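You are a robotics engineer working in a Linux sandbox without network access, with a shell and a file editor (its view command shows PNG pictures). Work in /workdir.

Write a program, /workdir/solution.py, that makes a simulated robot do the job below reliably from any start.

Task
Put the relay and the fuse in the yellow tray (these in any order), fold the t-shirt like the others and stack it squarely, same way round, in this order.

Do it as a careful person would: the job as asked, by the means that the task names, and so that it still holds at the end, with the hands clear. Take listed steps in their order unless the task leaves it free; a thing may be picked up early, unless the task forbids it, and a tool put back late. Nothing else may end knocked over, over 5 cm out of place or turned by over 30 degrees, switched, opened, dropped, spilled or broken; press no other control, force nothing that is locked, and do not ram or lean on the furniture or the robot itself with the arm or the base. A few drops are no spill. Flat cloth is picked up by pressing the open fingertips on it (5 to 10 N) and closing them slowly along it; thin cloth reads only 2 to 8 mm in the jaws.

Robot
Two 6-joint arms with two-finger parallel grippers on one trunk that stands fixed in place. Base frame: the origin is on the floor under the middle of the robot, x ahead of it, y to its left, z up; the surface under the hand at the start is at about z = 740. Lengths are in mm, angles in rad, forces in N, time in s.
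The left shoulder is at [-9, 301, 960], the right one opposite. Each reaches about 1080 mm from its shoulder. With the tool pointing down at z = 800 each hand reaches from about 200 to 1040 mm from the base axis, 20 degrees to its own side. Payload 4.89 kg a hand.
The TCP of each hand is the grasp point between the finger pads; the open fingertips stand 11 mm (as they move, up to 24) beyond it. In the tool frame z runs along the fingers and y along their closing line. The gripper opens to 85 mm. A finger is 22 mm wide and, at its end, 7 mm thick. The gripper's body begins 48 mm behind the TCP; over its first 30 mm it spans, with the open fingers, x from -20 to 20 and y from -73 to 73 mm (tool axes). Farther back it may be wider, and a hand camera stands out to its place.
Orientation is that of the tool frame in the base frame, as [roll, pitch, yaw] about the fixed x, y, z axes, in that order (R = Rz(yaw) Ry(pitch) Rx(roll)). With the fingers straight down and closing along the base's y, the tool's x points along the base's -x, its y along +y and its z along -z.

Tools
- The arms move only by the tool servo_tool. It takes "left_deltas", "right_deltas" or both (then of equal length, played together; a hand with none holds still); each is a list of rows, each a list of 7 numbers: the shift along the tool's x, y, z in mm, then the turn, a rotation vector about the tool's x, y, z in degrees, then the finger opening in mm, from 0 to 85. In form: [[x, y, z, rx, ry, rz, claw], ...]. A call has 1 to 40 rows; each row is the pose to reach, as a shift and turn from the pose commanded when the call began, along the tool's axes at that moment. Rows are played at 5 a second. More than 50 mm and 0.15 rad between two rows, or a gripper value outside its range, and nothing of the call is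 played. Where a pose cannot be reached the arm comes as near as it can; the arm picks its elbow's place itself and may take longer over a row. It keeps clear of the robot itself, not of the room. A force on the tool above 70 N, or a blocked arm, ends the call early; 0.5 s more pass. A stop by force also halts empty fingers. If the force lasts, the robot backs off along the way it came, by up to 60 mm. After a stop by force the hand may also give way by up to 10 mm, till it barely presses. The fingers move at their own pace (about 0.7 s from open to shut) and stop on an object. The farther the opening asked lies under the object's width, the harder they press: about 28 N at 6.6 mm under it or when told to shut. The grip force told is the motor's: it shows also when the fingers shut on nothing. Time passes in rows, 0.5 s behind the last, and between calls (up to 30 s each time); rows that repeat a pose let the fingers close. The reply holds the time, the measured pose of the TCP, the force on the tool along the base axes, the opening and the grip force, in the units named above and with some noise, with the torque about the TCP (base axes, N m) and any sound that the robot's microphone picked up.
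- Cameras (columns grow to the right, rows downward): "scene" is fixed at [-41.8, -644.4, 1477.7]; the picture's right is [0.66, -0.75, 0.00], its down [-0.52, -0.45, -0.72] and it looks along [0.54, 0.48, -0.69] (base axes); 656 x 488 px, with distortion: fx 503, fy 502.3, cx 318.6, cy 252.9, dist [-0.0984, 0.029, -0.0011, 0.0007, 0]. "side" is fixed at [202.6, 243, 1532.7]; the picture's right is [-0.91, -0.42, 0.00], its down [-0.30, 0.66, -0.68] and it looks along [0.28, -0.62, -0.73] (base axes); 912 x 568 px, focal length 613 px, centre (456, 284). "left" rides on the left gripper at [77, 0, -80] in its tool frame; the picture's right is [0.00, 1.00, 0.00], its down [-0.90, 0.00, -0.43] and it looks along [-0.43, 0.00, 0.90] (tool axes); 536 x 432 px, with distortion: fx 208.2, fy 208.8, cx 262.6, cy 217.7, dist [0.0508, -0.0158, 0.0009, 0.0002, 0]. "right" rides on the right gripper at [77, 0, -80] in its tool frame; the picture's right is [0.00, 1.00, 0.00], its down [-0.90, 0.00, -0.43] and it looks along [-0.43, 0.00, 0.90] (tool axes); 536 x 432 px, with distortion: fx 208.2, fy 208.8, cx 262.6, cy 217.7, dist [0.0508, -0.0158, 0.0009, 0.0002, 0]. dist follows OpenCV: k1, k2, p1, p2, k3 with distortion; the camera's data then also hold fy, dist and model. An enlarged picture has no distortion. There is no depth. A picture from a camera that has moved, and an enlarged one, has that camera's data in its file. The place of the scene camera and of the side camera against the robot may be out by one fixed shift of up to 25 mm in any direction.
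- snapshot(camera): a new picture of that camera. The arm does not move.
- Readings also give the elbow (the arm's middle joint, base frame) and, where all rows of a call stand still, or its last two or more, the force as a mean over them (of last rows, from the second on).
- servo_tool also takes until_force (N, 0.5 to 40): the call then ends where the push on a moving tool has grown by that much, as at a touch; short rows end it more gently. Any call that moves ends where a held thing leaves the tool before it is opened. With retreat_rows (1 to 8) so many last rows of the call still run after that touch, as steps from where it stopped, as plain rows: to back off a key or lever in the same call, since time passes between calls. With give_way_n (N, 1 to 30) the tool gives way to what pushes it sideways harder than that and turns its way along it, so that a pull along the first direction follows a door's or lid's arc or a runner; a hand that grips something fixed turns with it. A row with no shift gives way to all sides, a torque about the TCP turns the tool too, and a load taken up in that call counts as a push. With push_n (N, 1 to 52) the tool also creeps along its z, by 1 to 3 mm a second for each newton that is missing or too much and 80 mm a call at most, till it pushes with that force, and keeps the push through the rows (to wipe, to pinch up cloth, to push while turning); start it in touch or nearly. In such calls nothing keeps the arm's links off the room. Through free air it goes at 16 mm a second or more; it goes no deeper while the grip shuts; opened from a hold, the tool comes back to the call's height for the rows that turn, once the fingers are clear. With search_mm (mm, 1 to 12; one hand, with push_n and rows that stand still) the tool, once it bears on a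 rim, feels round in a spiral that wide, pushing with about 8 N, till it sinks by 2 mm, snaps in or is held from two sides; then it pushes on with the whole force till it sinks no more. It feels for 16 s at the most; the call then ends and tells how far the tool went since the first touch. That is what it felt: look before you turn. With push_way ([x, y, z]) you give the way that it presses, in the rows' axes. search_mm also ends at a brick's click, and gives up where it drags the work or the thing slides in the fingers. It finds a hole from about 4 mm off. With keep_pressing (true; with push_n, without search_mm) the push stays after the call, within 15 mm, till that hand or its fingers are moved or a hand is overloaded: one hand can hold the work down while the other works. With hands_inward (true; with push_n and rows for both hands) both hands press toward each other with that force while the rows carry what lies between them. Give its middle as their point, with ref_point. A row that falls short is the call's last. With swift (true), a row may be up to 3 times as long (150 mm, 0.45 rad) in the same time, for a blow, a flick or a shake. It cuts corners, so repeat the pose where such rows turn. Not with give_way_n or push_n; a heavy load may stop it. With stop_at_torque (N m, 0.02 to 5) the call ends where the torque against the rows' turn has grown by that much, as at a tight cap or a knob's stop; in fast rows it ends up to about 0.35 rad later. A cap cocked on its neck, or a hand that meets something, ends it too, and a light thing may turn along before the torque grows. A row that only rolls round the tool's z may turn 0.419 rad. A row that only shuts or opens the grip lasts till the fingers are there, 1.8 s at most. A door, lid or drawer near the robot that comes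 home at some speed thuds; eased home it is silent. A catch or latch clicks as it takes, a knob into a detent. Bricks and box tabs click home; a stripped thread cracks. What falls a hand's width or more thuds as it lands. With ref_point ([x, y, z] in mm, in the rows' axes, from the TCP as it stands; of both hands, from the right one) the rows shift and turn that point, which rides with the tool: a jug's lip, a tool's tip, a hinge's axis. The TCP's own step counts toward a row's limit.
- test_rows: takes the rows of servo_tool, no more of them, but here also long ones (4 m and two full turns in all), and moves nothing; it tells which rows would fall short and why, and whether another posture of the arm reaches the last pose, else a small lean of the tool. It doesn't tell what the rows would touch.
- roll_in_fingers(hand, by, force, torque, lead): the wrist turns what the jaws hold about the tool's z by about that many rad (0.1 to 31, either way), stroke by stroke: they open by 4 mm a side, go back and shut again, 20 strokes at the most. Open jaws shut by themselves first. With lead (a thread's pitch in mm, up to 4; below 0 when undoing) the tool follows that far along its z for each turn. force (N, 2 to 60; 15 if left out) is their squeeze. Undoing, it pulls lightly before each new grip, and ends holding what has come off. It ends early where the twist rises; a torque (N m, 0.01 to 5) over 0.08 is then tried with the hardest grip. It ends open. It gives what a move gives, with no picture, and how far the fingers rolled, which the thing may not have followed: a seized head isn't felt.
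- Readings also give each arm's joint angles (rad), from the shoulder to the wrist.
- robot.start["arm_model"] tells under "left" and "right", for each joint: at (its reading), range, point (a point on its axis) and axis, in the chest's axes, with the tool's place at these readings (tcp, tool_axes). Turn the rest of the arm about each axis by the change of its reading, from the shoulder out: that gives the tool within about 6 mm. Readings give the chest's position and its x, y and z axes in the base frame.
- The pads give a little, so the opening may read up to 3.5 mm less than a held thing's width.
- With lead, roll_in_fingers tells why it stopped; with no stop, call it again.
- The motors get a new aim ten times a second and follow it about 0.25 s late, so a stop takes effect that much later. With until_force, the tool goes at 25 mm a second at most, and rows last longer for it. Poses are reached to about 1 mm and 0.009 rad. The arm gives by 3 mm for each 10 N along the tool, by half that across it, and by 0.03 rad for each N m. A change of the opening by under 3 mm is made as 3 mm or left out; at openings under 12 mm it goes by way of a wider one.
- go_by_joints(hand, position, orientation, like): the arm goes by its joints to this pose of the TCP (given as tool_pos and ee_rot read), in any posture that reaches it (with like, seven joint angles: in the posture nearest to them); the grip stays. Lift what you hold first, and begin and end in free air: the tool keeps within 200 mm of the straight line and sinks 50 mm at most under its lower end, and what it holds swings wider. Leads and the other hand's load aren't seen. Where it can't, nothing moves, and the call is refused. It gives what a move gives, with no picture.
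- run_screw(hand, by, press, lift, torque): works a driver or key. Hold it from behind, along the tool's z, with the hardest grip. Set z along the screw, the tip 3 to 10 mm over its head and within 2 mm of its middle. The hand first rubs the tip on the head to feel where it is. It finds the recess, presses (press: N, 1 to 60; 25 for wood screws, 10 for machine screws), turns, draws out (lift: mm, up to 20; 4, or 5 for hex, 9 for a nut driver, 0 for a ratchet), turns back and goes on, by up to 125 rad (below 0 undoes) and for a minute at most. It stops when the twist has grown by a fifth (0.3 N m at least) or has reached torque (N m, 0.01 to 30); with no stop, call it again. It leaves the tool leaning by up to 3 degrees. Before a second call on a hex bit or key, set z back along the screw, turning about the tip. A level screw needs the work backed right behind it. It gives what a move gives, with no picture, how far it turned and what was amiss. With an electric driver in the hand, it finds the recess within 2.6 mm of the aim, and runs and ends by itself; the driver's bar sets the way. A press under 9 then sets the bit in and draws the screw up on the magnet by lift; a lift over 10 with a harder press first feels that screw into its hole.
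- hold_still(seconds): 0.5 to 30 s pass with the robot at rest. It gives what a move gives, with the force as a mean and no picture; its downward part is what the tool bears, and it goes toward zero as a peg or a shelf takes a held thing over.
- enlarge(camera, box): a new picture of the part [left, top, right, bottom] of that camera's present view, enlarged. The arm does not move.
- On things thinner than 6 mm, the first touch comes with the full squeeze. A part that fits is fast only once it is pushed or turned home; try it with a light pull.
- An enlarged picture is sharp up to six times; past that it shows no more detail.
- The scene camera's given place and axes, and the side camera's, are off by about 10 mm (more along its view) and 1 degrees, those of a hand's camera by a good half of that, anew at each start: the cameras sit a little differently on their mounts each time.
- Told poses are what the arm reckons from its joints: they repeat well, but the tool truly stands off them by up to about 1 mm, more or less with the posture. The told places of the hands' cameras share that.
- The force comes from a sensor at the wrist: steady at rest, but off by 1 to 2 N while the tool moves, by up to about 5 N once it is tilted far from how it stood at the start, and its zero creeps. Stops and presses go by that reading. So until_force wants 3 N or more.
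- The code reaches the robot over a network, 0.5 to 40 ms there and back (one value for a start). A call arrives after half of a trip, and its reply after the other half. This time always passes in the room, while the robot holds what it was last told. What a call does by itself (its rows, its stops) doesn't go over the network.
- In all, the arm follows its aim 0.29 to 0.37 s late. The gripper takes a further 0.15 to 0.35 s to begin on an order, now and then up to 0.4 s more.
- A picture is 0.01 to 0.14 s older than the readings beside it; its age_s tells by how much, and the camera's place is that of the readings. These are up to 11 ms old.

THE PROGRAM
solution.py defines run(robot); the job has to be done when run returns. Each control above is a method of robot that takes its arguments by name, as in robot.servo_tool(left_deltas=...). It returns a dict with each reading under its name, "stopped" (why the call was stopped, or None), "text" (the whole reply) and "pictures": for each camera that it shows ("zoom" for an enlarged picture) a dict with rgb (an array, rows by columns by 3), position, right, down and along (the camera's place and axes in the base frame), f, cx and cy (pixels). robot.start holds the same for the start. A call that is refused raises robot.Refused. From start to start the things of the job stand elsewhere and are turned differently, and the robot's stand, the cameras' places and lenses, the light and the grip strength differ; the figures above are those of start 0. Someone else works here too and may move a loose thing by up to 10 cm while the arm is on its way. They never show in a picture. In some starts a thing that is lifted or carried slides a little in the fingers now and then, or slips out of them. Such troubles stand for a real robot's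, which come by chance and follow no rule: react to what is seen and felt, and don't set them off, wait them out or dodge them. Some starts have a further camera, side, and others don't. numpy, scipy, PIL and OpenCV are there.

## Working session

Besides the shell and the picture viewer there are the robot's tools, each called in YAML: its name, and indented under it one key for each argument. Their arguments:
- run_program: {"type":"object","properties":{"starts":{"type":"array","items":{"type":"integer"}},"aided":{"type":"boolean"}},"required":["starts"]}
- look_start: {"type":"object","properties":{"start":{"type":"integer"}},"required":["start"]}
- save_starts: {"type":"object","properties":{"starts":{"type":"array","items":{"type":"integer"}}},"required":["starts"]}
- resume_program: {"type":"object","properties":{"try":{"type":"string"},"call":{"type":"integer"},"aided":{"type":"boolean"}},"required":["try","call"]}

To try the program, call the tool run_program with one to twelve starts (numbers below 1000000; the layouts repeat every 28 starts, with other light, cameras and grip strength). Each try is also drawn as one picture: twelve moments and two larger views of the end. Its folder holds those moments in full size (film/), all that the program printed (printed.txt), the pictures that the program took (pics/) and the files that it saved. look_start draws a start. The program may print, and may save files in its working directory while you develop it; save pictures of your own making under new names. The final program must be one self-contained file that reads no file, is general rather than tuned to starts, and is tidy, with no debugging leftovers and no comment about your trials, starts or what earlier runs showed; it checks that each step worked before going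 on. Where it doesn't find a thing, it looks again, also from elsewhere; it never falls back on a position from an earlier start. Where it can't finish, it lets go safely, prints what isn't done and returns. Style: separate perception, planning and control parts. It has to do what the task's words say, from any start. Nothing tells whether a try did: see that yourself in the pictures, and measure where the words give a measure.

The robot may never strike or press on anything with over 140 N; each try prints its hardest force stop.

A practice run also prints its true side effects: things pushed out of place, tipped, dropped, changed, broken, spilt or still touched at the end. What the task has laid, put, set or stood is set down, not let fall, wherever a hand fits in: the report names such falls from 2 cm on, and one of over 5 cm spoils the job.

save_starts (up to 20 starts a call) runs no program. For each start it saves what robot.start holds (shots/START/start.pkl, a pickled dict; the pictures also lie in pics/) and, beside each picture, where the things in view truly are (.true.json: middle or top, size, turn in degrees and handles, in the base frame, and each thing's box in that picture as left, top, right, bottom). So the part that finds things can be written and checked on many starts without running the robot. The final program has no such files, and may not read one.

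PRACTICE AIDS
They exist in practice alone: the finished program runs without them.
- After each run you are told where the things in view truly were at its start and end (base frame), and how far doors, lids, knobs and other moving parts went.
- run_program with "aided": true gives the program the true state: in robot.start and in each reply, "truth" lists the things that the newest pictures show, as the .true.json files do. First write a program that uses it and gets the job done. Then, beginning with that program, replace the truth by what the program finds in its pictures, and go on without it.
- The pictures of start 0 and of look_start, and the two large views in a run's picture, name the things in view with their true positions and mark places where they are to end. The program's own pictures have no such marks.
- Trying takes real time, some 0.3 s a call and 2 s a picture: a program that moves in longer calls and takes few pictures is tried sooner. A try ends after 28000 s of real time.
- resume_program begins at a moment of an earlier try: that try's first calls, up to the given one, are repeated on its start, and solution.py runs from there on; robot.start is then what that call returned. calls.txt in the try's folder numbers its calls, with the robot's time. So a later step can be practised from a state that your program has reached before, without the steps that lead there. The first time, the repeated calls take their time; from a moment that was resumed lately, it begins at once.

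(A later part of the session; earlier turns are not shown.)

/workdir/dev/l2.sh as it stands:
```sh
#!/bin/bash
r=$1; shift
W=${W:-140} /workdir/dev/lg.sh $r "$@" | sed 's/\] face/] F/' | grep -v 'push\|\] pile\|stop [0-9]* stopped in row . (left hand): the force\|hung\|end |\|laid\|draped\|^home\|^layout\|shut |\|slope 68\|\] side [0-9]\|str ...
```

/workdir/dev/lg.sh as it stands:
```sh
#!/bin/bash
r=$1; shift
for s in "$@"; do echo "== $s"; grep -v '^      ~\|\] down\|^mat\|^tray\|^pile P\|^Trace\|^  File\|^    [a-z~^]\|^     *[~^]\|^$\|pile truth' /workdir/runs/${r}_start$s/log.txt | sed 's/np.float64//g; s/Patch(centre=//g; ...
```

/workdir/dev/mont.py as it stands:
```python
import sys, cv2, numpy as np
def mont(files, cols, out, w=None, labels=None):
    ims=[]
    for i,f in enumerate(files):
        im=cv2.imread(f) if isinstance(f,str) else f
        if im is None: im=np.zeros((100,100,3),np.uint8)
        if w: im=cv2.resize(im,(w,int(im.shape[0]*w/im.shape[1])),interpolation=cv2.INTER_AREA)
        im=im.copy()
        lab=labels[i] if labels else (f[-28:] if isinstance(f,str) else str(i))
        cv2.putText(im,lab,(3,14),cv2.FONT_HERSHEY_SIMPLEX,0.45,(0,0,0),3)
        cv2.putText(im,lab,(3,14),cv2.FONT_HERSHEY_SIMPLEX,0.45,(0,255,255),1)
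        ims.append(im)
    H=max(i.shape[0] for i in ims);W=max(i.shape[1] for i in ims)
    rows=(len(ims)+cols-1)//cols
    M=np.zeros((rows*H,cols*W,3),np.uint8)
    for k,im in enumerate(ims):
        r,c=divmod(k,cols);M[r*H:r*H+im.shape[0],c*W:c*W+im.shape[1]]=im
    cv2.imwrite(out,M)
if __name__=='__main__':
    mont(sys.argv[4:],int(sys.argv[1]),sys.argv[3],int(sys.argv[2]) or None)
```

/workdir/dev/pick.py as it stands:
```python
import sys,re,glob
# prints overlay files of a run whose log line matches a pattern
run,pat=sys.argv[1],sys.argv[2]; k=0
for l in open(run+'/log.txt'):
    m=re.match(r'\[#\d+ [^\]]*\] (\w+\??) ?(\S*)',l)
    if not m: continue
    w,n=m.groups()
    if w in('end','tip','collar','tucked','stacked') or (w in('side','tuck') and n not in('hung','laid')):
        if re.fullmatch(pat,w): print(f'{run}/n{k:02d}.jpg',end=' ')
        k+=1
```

```bash
cd /workdir && cp -r src src_v4 && for s in 12 15 2 27 5 6; do echo "== $s"; W=110 dev/l2.sh 019 $s | grep -v '^ *~\|down |' | cut -c1-120; done | head -230
```

```text
== 12
== 12
[#34 t=43.0 r74] parts done |
[#51 t=66.9 r115] collar 0.34 50022 ([ 853. , -307.3]), (70.2) |
[#81 t=118.1 r754] collar 0.45 151128 ([619.5, 151.6]), (-110.4) |
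[#81 t=118.1 r754] tip |
[#101 t=152.6 r1186] collar 0.61 165528 ([ 594.8, -502.9]), (108.3) |
[#102 t=152.6 r1188] F False 0.0106 |
 truth face True
[#116 t=174.1 r1514] collar 0.46 144207 ([581.7, 116.5]), (-134.0) |
[#116 t=174.1 r1514] tip |
[#137 t=207.3 r2338] collar 0.71 217548 ([ 854.9, -423.6]), (132.6) |
[#138 t=207.3 r2339] F True 0.0501 |
 truth face True
[#152 t=228.8 r2715] collar 0.51 242874 ([ 706.1, -485.6]), (90.8) |
[#153 t=228.8 r2716] F True 0.0477 |
 truth face True
[#153 t=228.8 r2716] flat? 0.5 [652.5 642. 633. ] [207.5 204.5] [-177.5 -177.5] crease 0.079 |
[#165 t=247.2 r2915] tucked 0.48 ([ 697.3, -223.7]), (91.2) [385.5 376.5 385.5] crease 0.066 |
[#181 t=287.6 r2981] tucked 0.48 ([ 692.3, -224.5]), (91.6) [390. 378. 385.5] crease 0.068 |
[#197 t=311.8 r3252] stacked [-7.6 -2.5 94.8 0.9] neck 0.050 crease 0.156 0.029 |
[#198 t=311.8 r3253] TROUBLE cloth sticks out of the stack |
[#201 t=314.1 r3257] tip |
[#225 t=363.5 r3628] collar 0.32 43416 ([742.4, 20. ]), (-74.7) |
[#254 t=413.1 r4225] collar 0.58 149598 ([ 672.1, -480.7]), (118.7) |
[#255 t=413.1 r4226] F True 0.0440 |
 truth face True
[#269 t=434.2 r4398] collar 0.51 246078 ([ 710.6, -486.5]), (95.3) |
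[#270 t=434.2 r4399] F True 0.0571 |
 truth face True
[#270 t=434.2 r4399] flat? 0.8 [664.5 651. 640.5] [183.5 165.5] [-206. -242.] crease 0.077 |
[#283 t=456.4 r4552] tucked 0.48 ([ 641.3, -216.6]), (89.2) [373.5 375. 376.5] crease 0.136 |
[#307 t=516.4 r4657] tucked 0.47 ([ 649.9, -216.9]), (89.5) [375. 375. 376.5] crease 0.154 |
[#323 t=545.5 r4876] stacked [-12.3 -1.6 84.5 -1. ] neck 0.052 crease 0.139 0.013 |
[#324 t=545.5 r4877] TROUBLE cloth sticks out of the stack |
[#327 t=547.6 r4881] tip |
[#350 t=596.4 r5196] collar 0.34 41805 ([ 593.5, -189.1]), (62.6) |
ABORT
== 15
== 15
 stop 16 stopped in row 8 (right hand): the force on the tool changed by as much as was asked; the commanded p
[#34 t=44.4 r80] parts done |
[#51 t=66.4 r120] collar 0.35 46026 ([ 473.3, -477.8]), (75.0) |
[#84 t=116.8 r814] collar 0.45 161361 ([530.6, -97.2]), (-132.1) |
[#84 t=116.8 r814] tip |
[#105 t=148.9 r1153] collar 0.65 229914 ([612.2, -99.2]), (-137.3) |
[#105 t=148.9 r1153] tip |
 stop 119 stopped in row 13 (right hand): the force on the tool changed by as much as was asked; the commanded
[#126 t=182.0 r1626] collar 0.39 259425 ([ 504.2, -557.6]), (85.6) |
[#126 t=182.0 r1626] tip |
 stop 139 stopped in row 10 (left hand): the force on the tool changed by as much as was asked; the commanded 
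[#146 t=213.5 r2457] collar 0.57 256050 ([483. , -12.6]), (-109.9) |
[#146 t=213.5 r2457] tip |
[#166 t=245.0 r2977] collar 0.40 255303 ([ 489.7, -606.6]), (89.5) |
[#166 t=245.0 r2977] tip |
[#187 t=277.3 r3331] collar 0.44 229077 ([353.4, 54.2]), (-84.5) |
[#187 t=277.3 r3331] tip |
WHY [('left', (19.0), [405.0, -170.0, 1246.0, 0.0, 8.0, 0.0, 85.0], 'low', (477.0), 'wall', (289.0)), ('right'
WHY [('left', (115.0), [536.0, 132.0, 1181.0, -75.0, 5.0, -19.0, 85.0], 'low', (477.0), 'wall', (289.0)), ('ri
[#191 t=283.9 r3383] TROUBLE the arms have no room for a move | R 262 -624 769 -1 -22 0 F-1,-0,4 g4.8
e "solution.py", line 1667, in unfold
[#195 t=288.8 r3427] collar 0.44 228132 ([353. , 54.1]), (-84.3) |
[#195 t=288.8 r3427] tip |
[#215 t=321.6 r3781] collar 0.40 202455 ([392.7, 30.4]), (-102.5) |
[#215 t=321.6 r3781] tip |
[#236 t=353.8 r4125] collar 0.42 209547 ([318.4, 53.5]), (-81.8) |
[#236 t=353.8 r4125] tip |
[#256 t=385.9 r4445] collar 0.66 204732 ([ 577.4, -570.4]), (132.1) |
[#257 t=385.9 r4447] F True 0.0487 |
 truth face True
[#270 t=405.8 r4619] collar 0.69 283635 ([ 631.7, -649. ]), (93.1) |
[#271 t=405.8 r4621] F True 0.0485 |
 truth face True
[#271 t=405.8 r4621] flat? 1.0 [670.5 652.5 637.5] [218. 216.5] [-194. -216.5] crease 0.058 |
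[#283 t=425.1 r4802] tucked 0.57 ([ 637.2, -369.7]), (93.3) [387. 358.5 378. ] crease 0.052 |
[#303 t=471.7 r4871] tucked 0.53 ([ 636.2, -365.2]), (93.7) [387. 357. 376.5] crease 0.046 |
[#319 t=494.1 r5107] stacked [-9.3 2.7 20.7 7.1] neck 0.050 crease 0.076 0.000 |
[#319 t=494.1 r5107] SUCCESS |
ABORT
== 2
== 2
[#34 t=42.4 r72] parts done |
[#51 t=65.3 r111] collar 0.34 51768 ([ 791.9, -309.7]), (63.3) |
[#80 t=115.2 r745] collar 0.70 257031 ([ 859.4, -440.2]), (130.1) |
[#81 t=115.2 r746] F True 0.0482 |
 truth face True
[#81 t=115.2 r746] flat? 0.0 [367.5 564. 633. ] [147.5 2. ] [-239. -230.] crease 0.028 |
[#95 t=137.1 r986] collar 0.51 237582 ([ 543.6, -485.2]), (82.6) |
[#96 t=137.1 r987] F False 0.0050 |
 truth face True
[#110 t=159.5 r1222] collar 0.47 235098 ([ 510.8, -516. ]), (71.0) |
[#110 t=159.5 r1222] tip |
[#130 t=193.8 r1713] collar 0.67 199269 ([ 792.4, -396.9]), (140.1) |
[#131 t=193.8 r1714] F True 0.0510 |
 truth face True
[#131 t=193.8 r1714] tip |
[#152 t=227.5 r2602] collar 0.67 237591 ([ 836.6, -479.2]), (131.7) |
[#153 t=227.5 r2603] F False 0.0076 |
 truth face False
[#167 t=249.1 r2854] collar 0.63 262044 ([ 665. , -540.5]), (95.8) |
[#168 t=249.1 r2855] F True 0.0477 |
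 truth face True
[#182 t=272.7 r3114] collar 0.50 262296 ([ 546.3, -539.3]), (79.6) |
[#183 t=272.7 r3115] F False 0.0068 |
 truth face True
[#197 t=294.9 r3315] collar 0.47 224640 ([ 496.4, -573.3]), (73.0) |
[#197 t=294.9 r3315] tip |
[#217 t=326.8 r3741] collar 0.43 119736 ([ 615.4, -462.9]), (137.0) |
[#217 t=326.8 r3741] tip |
 stop 230 stopped in row 13 (left hand): the force on the tool changed by as much as was asked; the commanded 
[#237 t=359.4 r4119] collar 0.68 196434 ([ 590.5, -552.6]), (97.5) |
[#238 t=359.4 r4120] F False 0.0133 |
 truth face False
[#251 t=380.4 r4310] collar 0.55 258975 ([ 677.4, -533.1]), (91.0) |
[#252 t=380.4 r4311] F True 0.0437 |
 truth face True
[#266 t=403.8 r4518] collar 0.55 241038 ([ 715.7, -533. ]), (98.0) |
[#267 t=403.8 r4519] F True 0.0492 |
 truth face True
[#267 t=403.8 r4519] flat? 1.0 [508.5 660. 643.5] [168.5 141.5] [-198.5 -251. ] crease 0.073 |
[#280 t=425.1 r4702] collar 0.55 241722 ([ 705.7, -520.7]), (94.9) |
[#281 t=425.1 r4703] F True 0.0500 |
 truth face True
[#281 t=425.1 r4703] flat? 1.0 [661.5 655.5 645. ] [177.5 162.5] [-185. -231.5] crease 0.049 |
[#294 t=444.9 r4855] tucked 0.51 ([ 648.7, -265.3]), (88.0) [369. 376.5 378. ] crease 0.138 |
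[#314 t=495.9 r4932] tucked 0.49 ([ 650.9, -265.6]), (88.3) [370.5 378. 378. ] crease 0.135 |
[#330 t=519.4 r5166] stacked [-16. 13. 7.7 5.4] neck 0.027 crease 0.113 0.011 |
[#330 t=519.4 r5166] SUCCESS |
ABORT
== 27
== 27
 stop 30 stopped in row 8 (right hand): the force on the tool changed by as much as was asked; the commanded p
[#34 t=42.0 r74] parts done |
[#51 t=67.0 r117] collar 0.33 49662 ([ 715.2, -339.5]), (65.3) |
[#81 t=118.8 r833] collar 0.52 134100 ([ 645.8, -544.5]), (126.9) |
[#82 t=118.8 r834] F False 0.0044 |
 truth face True
[#96 t=139.2 r1041] collar 0.46 259164 ([ 726.2, -514.6]), (91.0) |
[#96 t=139.2 r1042] tip |
[#117 t=171.7 r1430] collar 0.51 187983 ([ 742.3, -508.4]), (137.2) |
[#118 t=171.7 r1431] F False 0.0124 |
 truth face True
[#131 t=192.8 r1778] collar 0.58 171603 ([ 611.9, -519.6]), (83.2) |
[#132 t=192.8 r1779] F True 0.0066 |
 truth face False
[#146 t=214.2 r2379] collar 0.41 193545 ([790. , 47.6]), (-74.4) |
[#146 t=214.2 r2379] tip |
[#168 t=250.3 r2897] collar 0.53 171756 ([514.3, 101.9]), (-112.4) |
[#168 t=250.3 r2897] tip |
[#190 t=284.6 r3264] collar 0.41 245592 ([ 756.2, -486.9]), (96.4) |
[#190 t=284.6 r3264] tip |
[#210 t=320.0 r3642] collar 0.42 211392 ([ 774.2, -112.5]), (-154.5) |
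[#210 t=320.0 r3642] tip |
[#231 t=354.7 r4033] collar 0.42 199215 ([769.2, -78. ]), (-144.2) |
[#231 t=354.7 r4033] tip |
[#251 t=388.2 r4383] collar 0.41 233955 ([600.3, 117. ]), (-95.9) |
[#251 t=388.2 r4383] tip |
[#272 t=423.2 r4695] collar 0.62 198369 ([685.7, 41.6]), (-122.2) |
[#272 t=423.2 r4695] tip |
[#294 t=456.4 r5014] collar 0.47 256329 ([ 931.5, -442. ]), (152.5) |
[#294 t=456.4 r5014] tip |
ABORT
== 5
== 5
 stop 35 stopped in row 8 (right hand): the force on the tool changed by as much as was asked; the commanded p
[#39 t=48.5 r81] parts done |
[#60 t=81.0 r139] collar 0.33 51021 ([623.3, 68.6]), (-60.8) |
[#89 t=130.3 r786] collar 0.43 140886 ([ 549.9, -479.9]), (122.6) |
[#89 t=130.3 r786] tip |
[#110 t=164.5 r1224] collar 0.68 144513 ([ 499.8, -333.5]), (152.4) |
[#111 t=164.5 r1225] F True 0.0502 |
 truth face True
[#111 t=164.5 r1225] tip |
[#131 t=196.8 r1742] collar 0.67 193806 ([ 608.5, -436.7]), (141.9) |
[#132 t=196.8 r1743] F False 0.0059 |
 truth face False
[#146 t=218.0 r2367] collar 0.63 238617 ([ 474.7, -485.7]), (91.2) |
[#147 t=218.0 r2369] F True 0.0445 |
 truth face True
[#147 t=218.0 r2369] tip |
[#168 t=250.5 r2846] collar 0.64 196605 ([ 591.6, -445.7]), (138.0) |
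[#169 t=250.5 r2847] F False 0.0243 |
 truth face False
[#182 t=270.6 r3100] collar 0.63 254151 ([ 443.4, -486. ]), (87.0) |
[#183 t=270.6 r3101] F True 0.0522 |
 truth face True
[#196 t=291.1 r3293] collar 0.75 287145 ([ 656.6, -521. ]), (95.6) |
[#197 t=291.1 r3294] F True 0.0459 |
 truth face True
[#197 t=291.1 r3294] flat? 1.0 [670.5 655.5 636. ] [231.5 222.5] [-198.5 -237.5] crease 0.042 |
[#209 t=310.0 r3456] tucked 0.55 ([ 600.8, -279.9]), (86.3) [367.5 379.5 384. ] crease 0.140 |
[#233 t=371.8 r3565] tucked 0.55 ([ 606.1, -281.6]), (87.2) [367.5 378. 381. ] crease 0.134 |
[#249 t=397.9 r3834] stacked [-7.9 -2.5 19.9 0.5] neck 0.057 crease 0.067 0.005 |
[#249 t=397.9 r3834] SUCCESS |
[#267 t=440.6 r4129] done |
== 6
== 6
 stop 20 stopped in row 7 (right hand): the force on the tool changed by as much as was asked; the commanded p
[#38 t=47.8 r81] parts done |
[#59 t=79.4 r135] collar 0.34 48996 ([ 530.3, -367.5]), (63.7) |
[#92 t=134.7 r832] collar 0.63 132570 ([ 519.7, -414.1]), (147.5) |
[#93 t=134.7 r833] F True 0.0572 |
 truth face True
[#93 t=134.7 r833] tip |
[#115 t=168.5 r1248] collar 0.69 241101 ([ 615. , -448.6]), (129.6) |
[#116 t=168.5 r1249] F False 0.0122 |
 truth face False
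[#130 t=189.8 r1536] collar 0.66 204705 ([ 482., -496.]), (104.8) |
[#131 t=189.8 r1537] F True 0.0209 |
 truth face True
[#145 t=211.9 r2022] collar 0.75 300051 ([ 640.8, -501.9]), (95.8) |
[#146 t=211.9 r2024] F True 0.0523 |
 truth face True
[#146 t=211.9 r2024] flat? 0.8 [670.5 675. 658.5] [240.5 227. ] [-204.5 -239. ] crease 0.016 |
[#159 t=235.0 r2465] tucked 0.63 ([ 610.6, -257.4]), (91.4) [378. 378. 378.] crease 0.007 |
[#183 t=290.2 r2569] tucked 0.61 ([ 618. , -254.8]), (92.6) [379.5 376.5 373.5] crease 0.018 |
[#200 t=314.2 r2878] stacked [ 1. 7.1 40.7 -3.9] neck 0.049 crease 0.064 0.005 |
[#201 t=314.2 r2879] TROUBLE cloth sticks out of the stack |
[#230 t=368.6 r3245] collar 0.33 45792 ([ 512.8, -109.9]), (164.8) |
 stop 247 stopped in row 8 (right hand): the held thing left the tool; the commanded pose is now the measured 
[#248 t=395.8 r3600] TROUBLE a move was cut short: stopped in row 8 (right hand): the held thing left the tool
f.shake_out(self.take_heap(sheet), 2)
[#255 t=407.7 r3752] collar 0.31 46512 ([580.9, -61.1]), (-132.1) |
[#287 t=458.2 r4323] collar 0.43 186291 ([484.1, 36. ]), (-113.1) |
[#287 t=458.2 r4323] tip |
[#308 t=490.8 r4626] collar 0.42 200574 ([375. , 142.8]), (-91.8) |
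[#308 t=490.8 r4626] tip |
[#329 t=523.2 r4921] collar 0.45 159318 ([395.4, 145.1]), (-120.7) |
[#329 t=523.2 r4921] tip |
ABORT
```

```bash
cd /workdir && python3 dev/mont.py 6 330 view/a.jpg $(for s in 12 15 2 5 6; do python3 dev/pick.py runs/019_start$s 'collar'; done) && python3 -c "
import cv2; print(cv2.imread('/workdir/view/a.jpg').shape)"
```

```text
(1764, 1980, 3)
```

View /workdir/view/a.jpg

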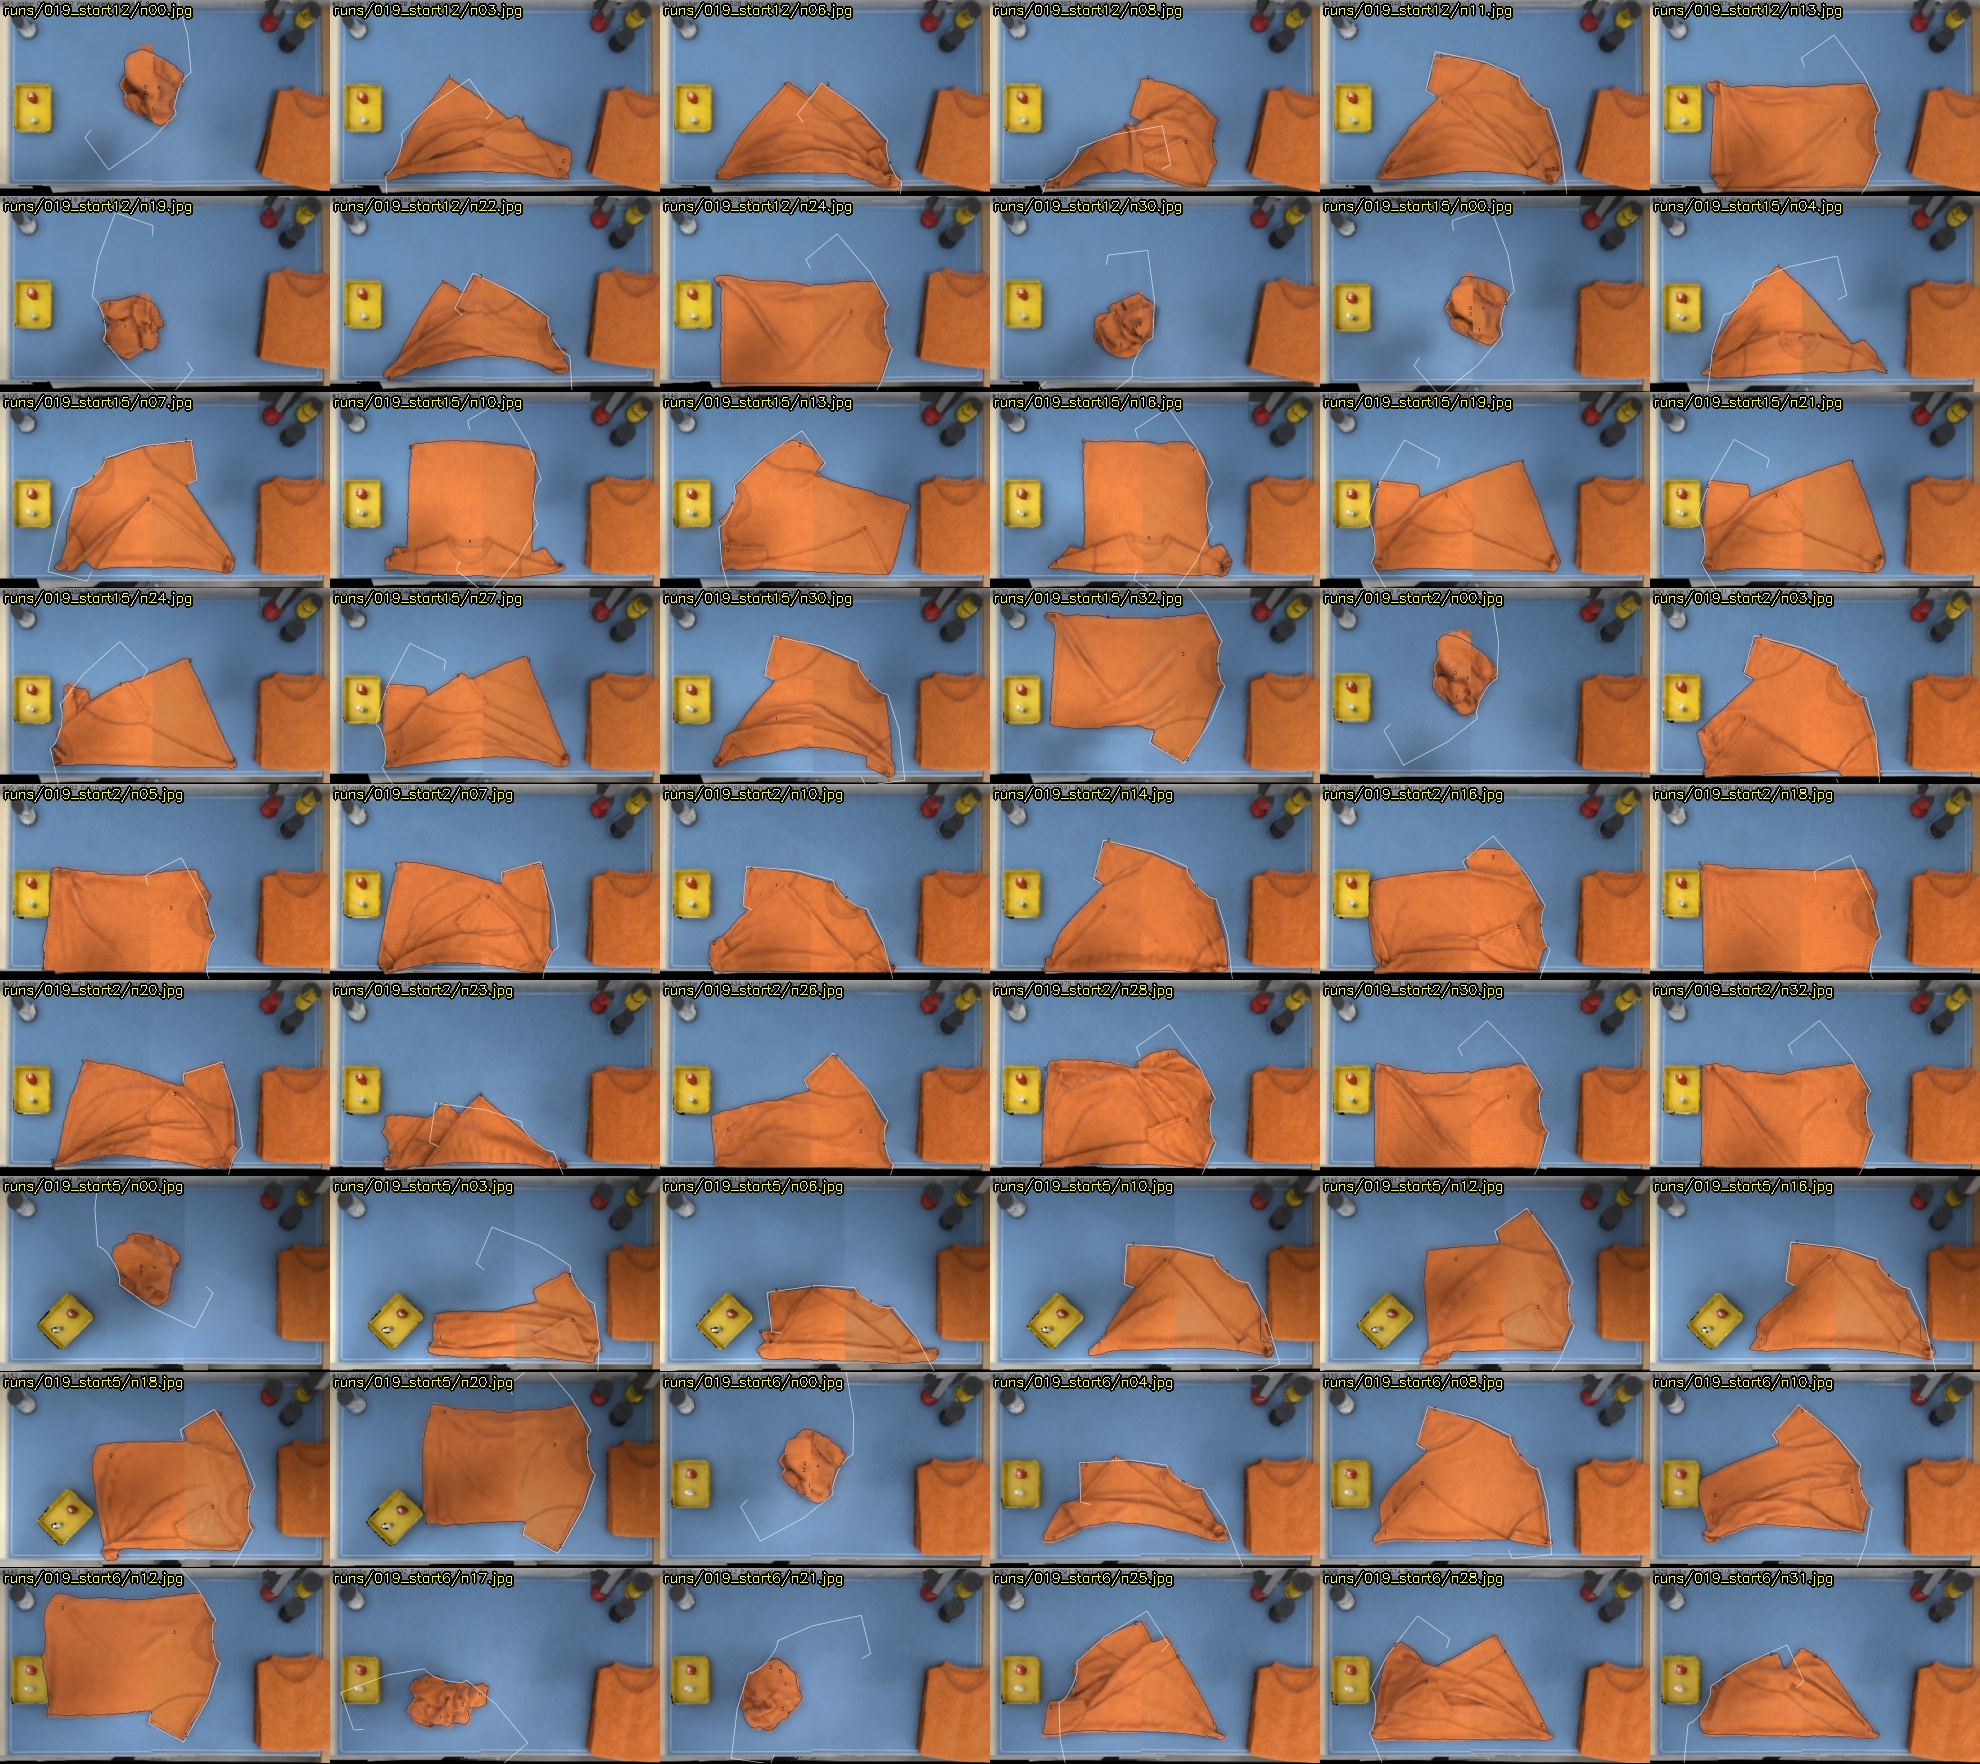

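```bash
cd /workdir && cat dev/t_end.py | head -40; sed -n 1,140p src/b_see.py; head -12 runs/019_start12/log.txt | cut -c1-300
```

```text
import sys,json,numpy as np,cv2
from PIL import Image
src=''.join(open('/workdir/src/'+f).read() for f in ('a_head.py','b_see.py','b2_cloth.py'))
exec(src)
def pic(p):
    d=json.load(open(p[:-4]+'.json')); d['rgb']=np.array(Image.open(p).convert('RGB')); return d
def top(p,pile,z,m=70,gain=4):
    v=View(pic(p)); g=Chart((-186-m,-143-m),(186+m,143+m),1.0).xy[::-1,::-1]
    xy=pile.centre+g@np.array([way(pile.angle),way(pile.angle+90)])
    im=sample(v.rgb,*v.project(xy,z)); 
    sh=np.log(im[...,0]+im[...,1]+10); hp=cv2.GaussianBlur(sh,(0,0),1.5)-cv2.GaussianBlur(sh,(0,0),10)
    out=np.clip(im*.9,0,255).astype('u1')[...,::-1].copy(); h=np.clip(128+hp*255*gain,0,255).astype('u1'); h=cv2.cvtColor(h,8)
    for o in (out,h):
        for (x,y) in [(m,m),(m+286,m),(m,m+372),(m+286,m+372),(m+143,m),(m+143,m+372)]: cv2.drawMarker(o,(x,y),(255,255,0),0,12,1)
    return np.hstack([out,h])
if __name__=='__main__':
    R='/workdir/runs/'
    a=top(R+'018_start18/pics/216_zoom.png',Patch(vec(646,-462),-74.,372,286),PILE_TOP+14)
    b=top(R+'018_start18/pics/215_right.png',Patch(vec(646,-462),-74.,372,286),PILE_TOP+14)
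    c=top(R+'018_start18/pics/242_right.png',Patch(vec(571,-688),-2.,372,286),PILE_TOP+14)
    d=top(R+'018_start18/pics/053_right.png',Patch(vec(561,-783),-2.,372,286),PILE_TOP) if 0 else c*0
    cv2.imwrite('/workdir/view/a.jpg',np.vstack([np.hstack([a,b]),np.hstack([c,d])]))


# ======================================================================================
# Perception: pictures and things
# ======================================================================================
UNKNOWN, MAT, CLOTH, YELLOW, RED, PALE = range(6)
MAT_COLOUR = vec(110, 145, 185)
# Outline of an open fingertip in its hand's camera (across and down, per unit of depth), and its depth.
FINGER = np.array([[0.496, 0.251], [0.46, 0.203], [0.39, 0.203], [0.363, 0.316], [0.37, 0.357], [0.415, 0.459]])
FINGER_DEPTH = 112.0


def sample(image, u, v, mode=cv2.INTER_LINEAR):
    """The image at the given columns and rows, in an array of any shape."""
    flat = np.zeros((2, -(-u.size // 1024) * 1024), np.float32)
    flat[:, :u.size] = u.ravel(), v.ravel()
    values = cv2.remap(image, flat[0].reshape(-1, 1024), flat[1].reshape(-1, 1024), mode)
    return values.reshape(flat.shape[1], -1)[:u.size].reshape(u.shape + image.shape[2:])


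def along_outline(corners, step, closed=True):
    """Evenly spaced points on a polygon, with the normals that point to the right of its course."""
    points, normals = [], []
    for a, b in zip(corners, np.roll(corners, -1, 0) if closed else corners[1:]):
        count = max(1, int(round(norm(b - a) / step)))
        points.append(a + np.outer((np.arange(count) + 0.5) / count, b - a))
        normals.append(np.tile(-across(unit(b - a)), (count, 1)))
    return np.vstack(points), np.vstack(normals)


def polish(cost, guess, steps):
    """The nearest minimum of a cost."""
    simplex = guess + np.vstack([0 * steps, np.diag(steps)])
    return minimize(cost, guess, method='Nelder-Mead', options=dict(initial_simplex=simplex, xatol=0.2, fatol=1e-3)).x


def disc(radius):
    return cv2.getStructuringElement(cv2.MORPH_ELLIPSE, (2 * int(radius) + 1,) * 2)


def grown(mask, radius):
    return (cv2.dilate if radius > 0 else cv2.erode)(mask.astype(np.uint8), disc(abs(radius))) > 0


def blobs(mask, least):
    """The connected parts of a mask that have at least so many pixels, largest first."""
    count, labels, stats, _ = cv2.connectedComponentsWithStats(mask.astype(np.uint8))
    order = sorted(range(1, count), key=lambda i: -stats[i, cv2.CC_STAT_AREA])
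    return [labels == i for i in order if stats[i, cv2.CC_STAT_AREA] >= least]


class View:
    """One picture: where its pixels look and what kind of surface each shows."""

    def __init__(self, picture, mount=(0.0, 0.0, 0.0, 0.0)):
        self.axes = np.array([picture[k] for k in ('right', 'down', 'along')], float)
        self.position = vec(*picture['position']) + vec(*mount[:3]) @ self.axes
        self.axes = Rotation.from_rotvec([0, 0, -mount[3]]).as_matrix() @ self.axes
        self.lens = np.array([[picture['f'], 0, picture['cx']],
                              [0, picture.get('fy', picture['f']), picture['cy']], [0, 0, 1]])
        self.dist = vec(*picture.get('dist', np.zeros(5)))
        rgb = cv2.GaussianBlur(np.asarray(picture['rgb'], np.float32), (0, 0), 0.6)
        blue = (rgb[..., 2] > 1.15 * rgb[..., 0]) & (rgb[..., 2] > 70)
        self.rgb = rgb * (MAT_COLOUR / np.median(rgb[blue], 0) if blue.mean() > 0.03 else np.ones(3)).astype('f4')
        hue, sat, self.value = cv2.split(cv2.cvtColor(self.rgb / 255, cv2.COLOR_RGB2HSV))
        hue, lit = (hue + 90) % 360 - 90, self.value > 0.2
        self.kind = np.select([(hue > 190) & (hue < 235) & (sat > 0.24) & (self.value > 0.3),
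                               (hue > 9) & (hue < np.where(sat > 0.56, 30, 26)) & (sat > 0.42) & lit,
                               (hue > 40) & (hue < 70) & (sat > np.where(self.value > 0.95, 0.36, 0.5)) & lit,
                               (hue > -30) & (hue < 5) & (sat > 0.38) & lit,
                               (sat <= 0.24) & (self.value > 0.55)], [MAT, CLOTH, YELLOW, RED, PALE]).astype(np.uint8)

    def pixels(self, x, y):
        k1, k2, p1, p2, k3 = self.dist.tolist()
        r2 = np.minimum(x * x + y * y, 4.0)
        bulge = 1 + r2 * (k1 + r2 * (k2 + r2 * k3))
        return ((x * bulge + 2 * p1 * x * y + p2 * (r2 + 2 * x * x)) * self.lens[0, 0] + self.lens[0, 2],
                (y * bulge + 2 * p2 * x * y + p1 * (r2 + 2 * y * y)) * self.lens[1, 1] + self.lens[1, 2])

    def project(self, xy, z):
        local = (xy - self.position[:2]) @ self.axes[:, :2].T + np.multiply.outer(z - self.position[2], self.axes[:, 2])
        depth = np.maximum(local[..., 2], 1e-3)
        return self.pixels(np.clip(local[..., 0] / depth, -9, 9), np.clip(local[..., 1] / depth, -9, 9))

    def kinds(self, xy, z):
        return sample(self.kind, *self.project(xy, z), cv2.INTER_NEAREST)

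    def shade(self, xy, z):
        return np.log(sample(self.rgb[..., 1], *self.project(xy, z)) + 5)

    def shows(self, xy, z):
        return sample(np.ones_like(self.kind), *self.project(xy, z), cv2.INTER_NEAREST) > 0

    def rays(self, mask):
        pixels = np.argwhere(mask)[:, None, ::-1].astype(np.float64)
        flat = cv2.undistortPoints(np.ascontiguousarray(pixels), self.lens, self.dist)[:, 0]
        return np.c_[flat, np.ones(len(flat))] @ self.axes

    def on_level(self, mask, z):
        """Where the marked pixels meet a level plane."""
        rays = self.rays(mask)
        return self.position[:2] + rays[:, :2] * (z - self.position[2]) / np.minimum(rays[:, 2:], -0.05)

    def mount_error(self):
        """Shift and roll of a hand's camera, from where its open fingertips show; None if unclear."""
        steps = np.arange(-0.11, 0.11, 0.002)
        shifts = np.stack(np.meshgrid(steps, steps), -1).reshape(-1, 1, 2)
        found = []
        for side in (-1, 1):
            points, normals = (a * (side, 1) for a in along_outline(FINGER, 0.012, closed=False))
            dark, light = (sample(self.value, *self.pixels(*np.moveaxis(points + shifts + s * normals, -1, 0)))
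                           for s in (0.008, -0.008))
            score = np.tanh((light - dark) / 0.2).mean(1) - 0.5 * dark.mean(1)
            if score.max() < 0.45:
                return None
            found.append(shifts[score > score.max() - 0.02].mean((0, 1)))
        middle, spread = (found[0] + found[1]) / 2, (found[1] - found[0]) / 0.8
        shift = FINGER_DEPTH * vec(-middle[0] - 0.28 * spread[1], 0.28 * spread[0] - middle[1], spread[0])
        return np.r_[shift, -spread[1]]


class Patch(namedtuple('Patch', 'centre angle length width')):
    """A rectangle on the table; its length runs along its angle."""

    def local(self, xy):
        return (xy - self.centre) @ np.array([way(self.angle), way(self.angle + 90)]).T

    def point(self, ahead, left):
        return self.centre + ahead * way(self.angle) + left * way(self.angle + 90)

    def points(self, local):
        return self.centre + local @ np.array([way(self.angle), way(self.angle + 90)])

    def outside(self, xy):
        """How far points lie outside of it; negative inside."""
        return (abs(self.local(xy)) - vec(self.length, self.width) / 2).max(-1)

    def nearest(self, xy, margin):
        """The nearest point that lies inside by a margin."""
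        half = vec(self.length, self.width) / 2 - margin
layout 12 {'tolerance': 40, 'repeat': 1}
mat Patch(centre=array([ 840., -235.]), angle=0.0, length=np.float64(680.0), width=np.float64(1200.0)) 
tray Patch(centre=array([784.5, 257. ]), angle=0.11728104203939438, length=168.81552124023438, width=128.72186279296875) 
pile Patch(centre=array([ 740.9, -544.1]), angle=np.float64(-15.021950995086598), length=372.0, width=286.0)
   stop 16 stopped in row 6 (left hand): the force on the tool changed by as much as was asked; the commanded pose now lies on the row's line, as far along as th
   stop 30 stopped in row 8 (left hand): the force on the tool changed by as much as was asked; the commanded pose now lies on the row's line, as far along as th
[#34 t=43.0 real=74] parts done |
home Patch(centre=array([ 744.7, -546.9]), angle=np.float64(-15.517480474796457), length=372.0, width=286.0)
[#44 t=51.4 real=91] push [13 15] -> Patch(centre=([ 684.3, -763.7]), angle=(-15.550941776960201), length=372.0, width=286.0) |
[#48 t=63.5 real=109] pile Patch(centre=([ 691.1, -761.9]), angle=(-13.930080362881057), length=372.0, width=286.0) |
      pile truth [([684.0, -764.0], -13.0), ([699.0, -761.0], -16.0)]
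[#48 t=63.5 real=110] strain 23 |
```

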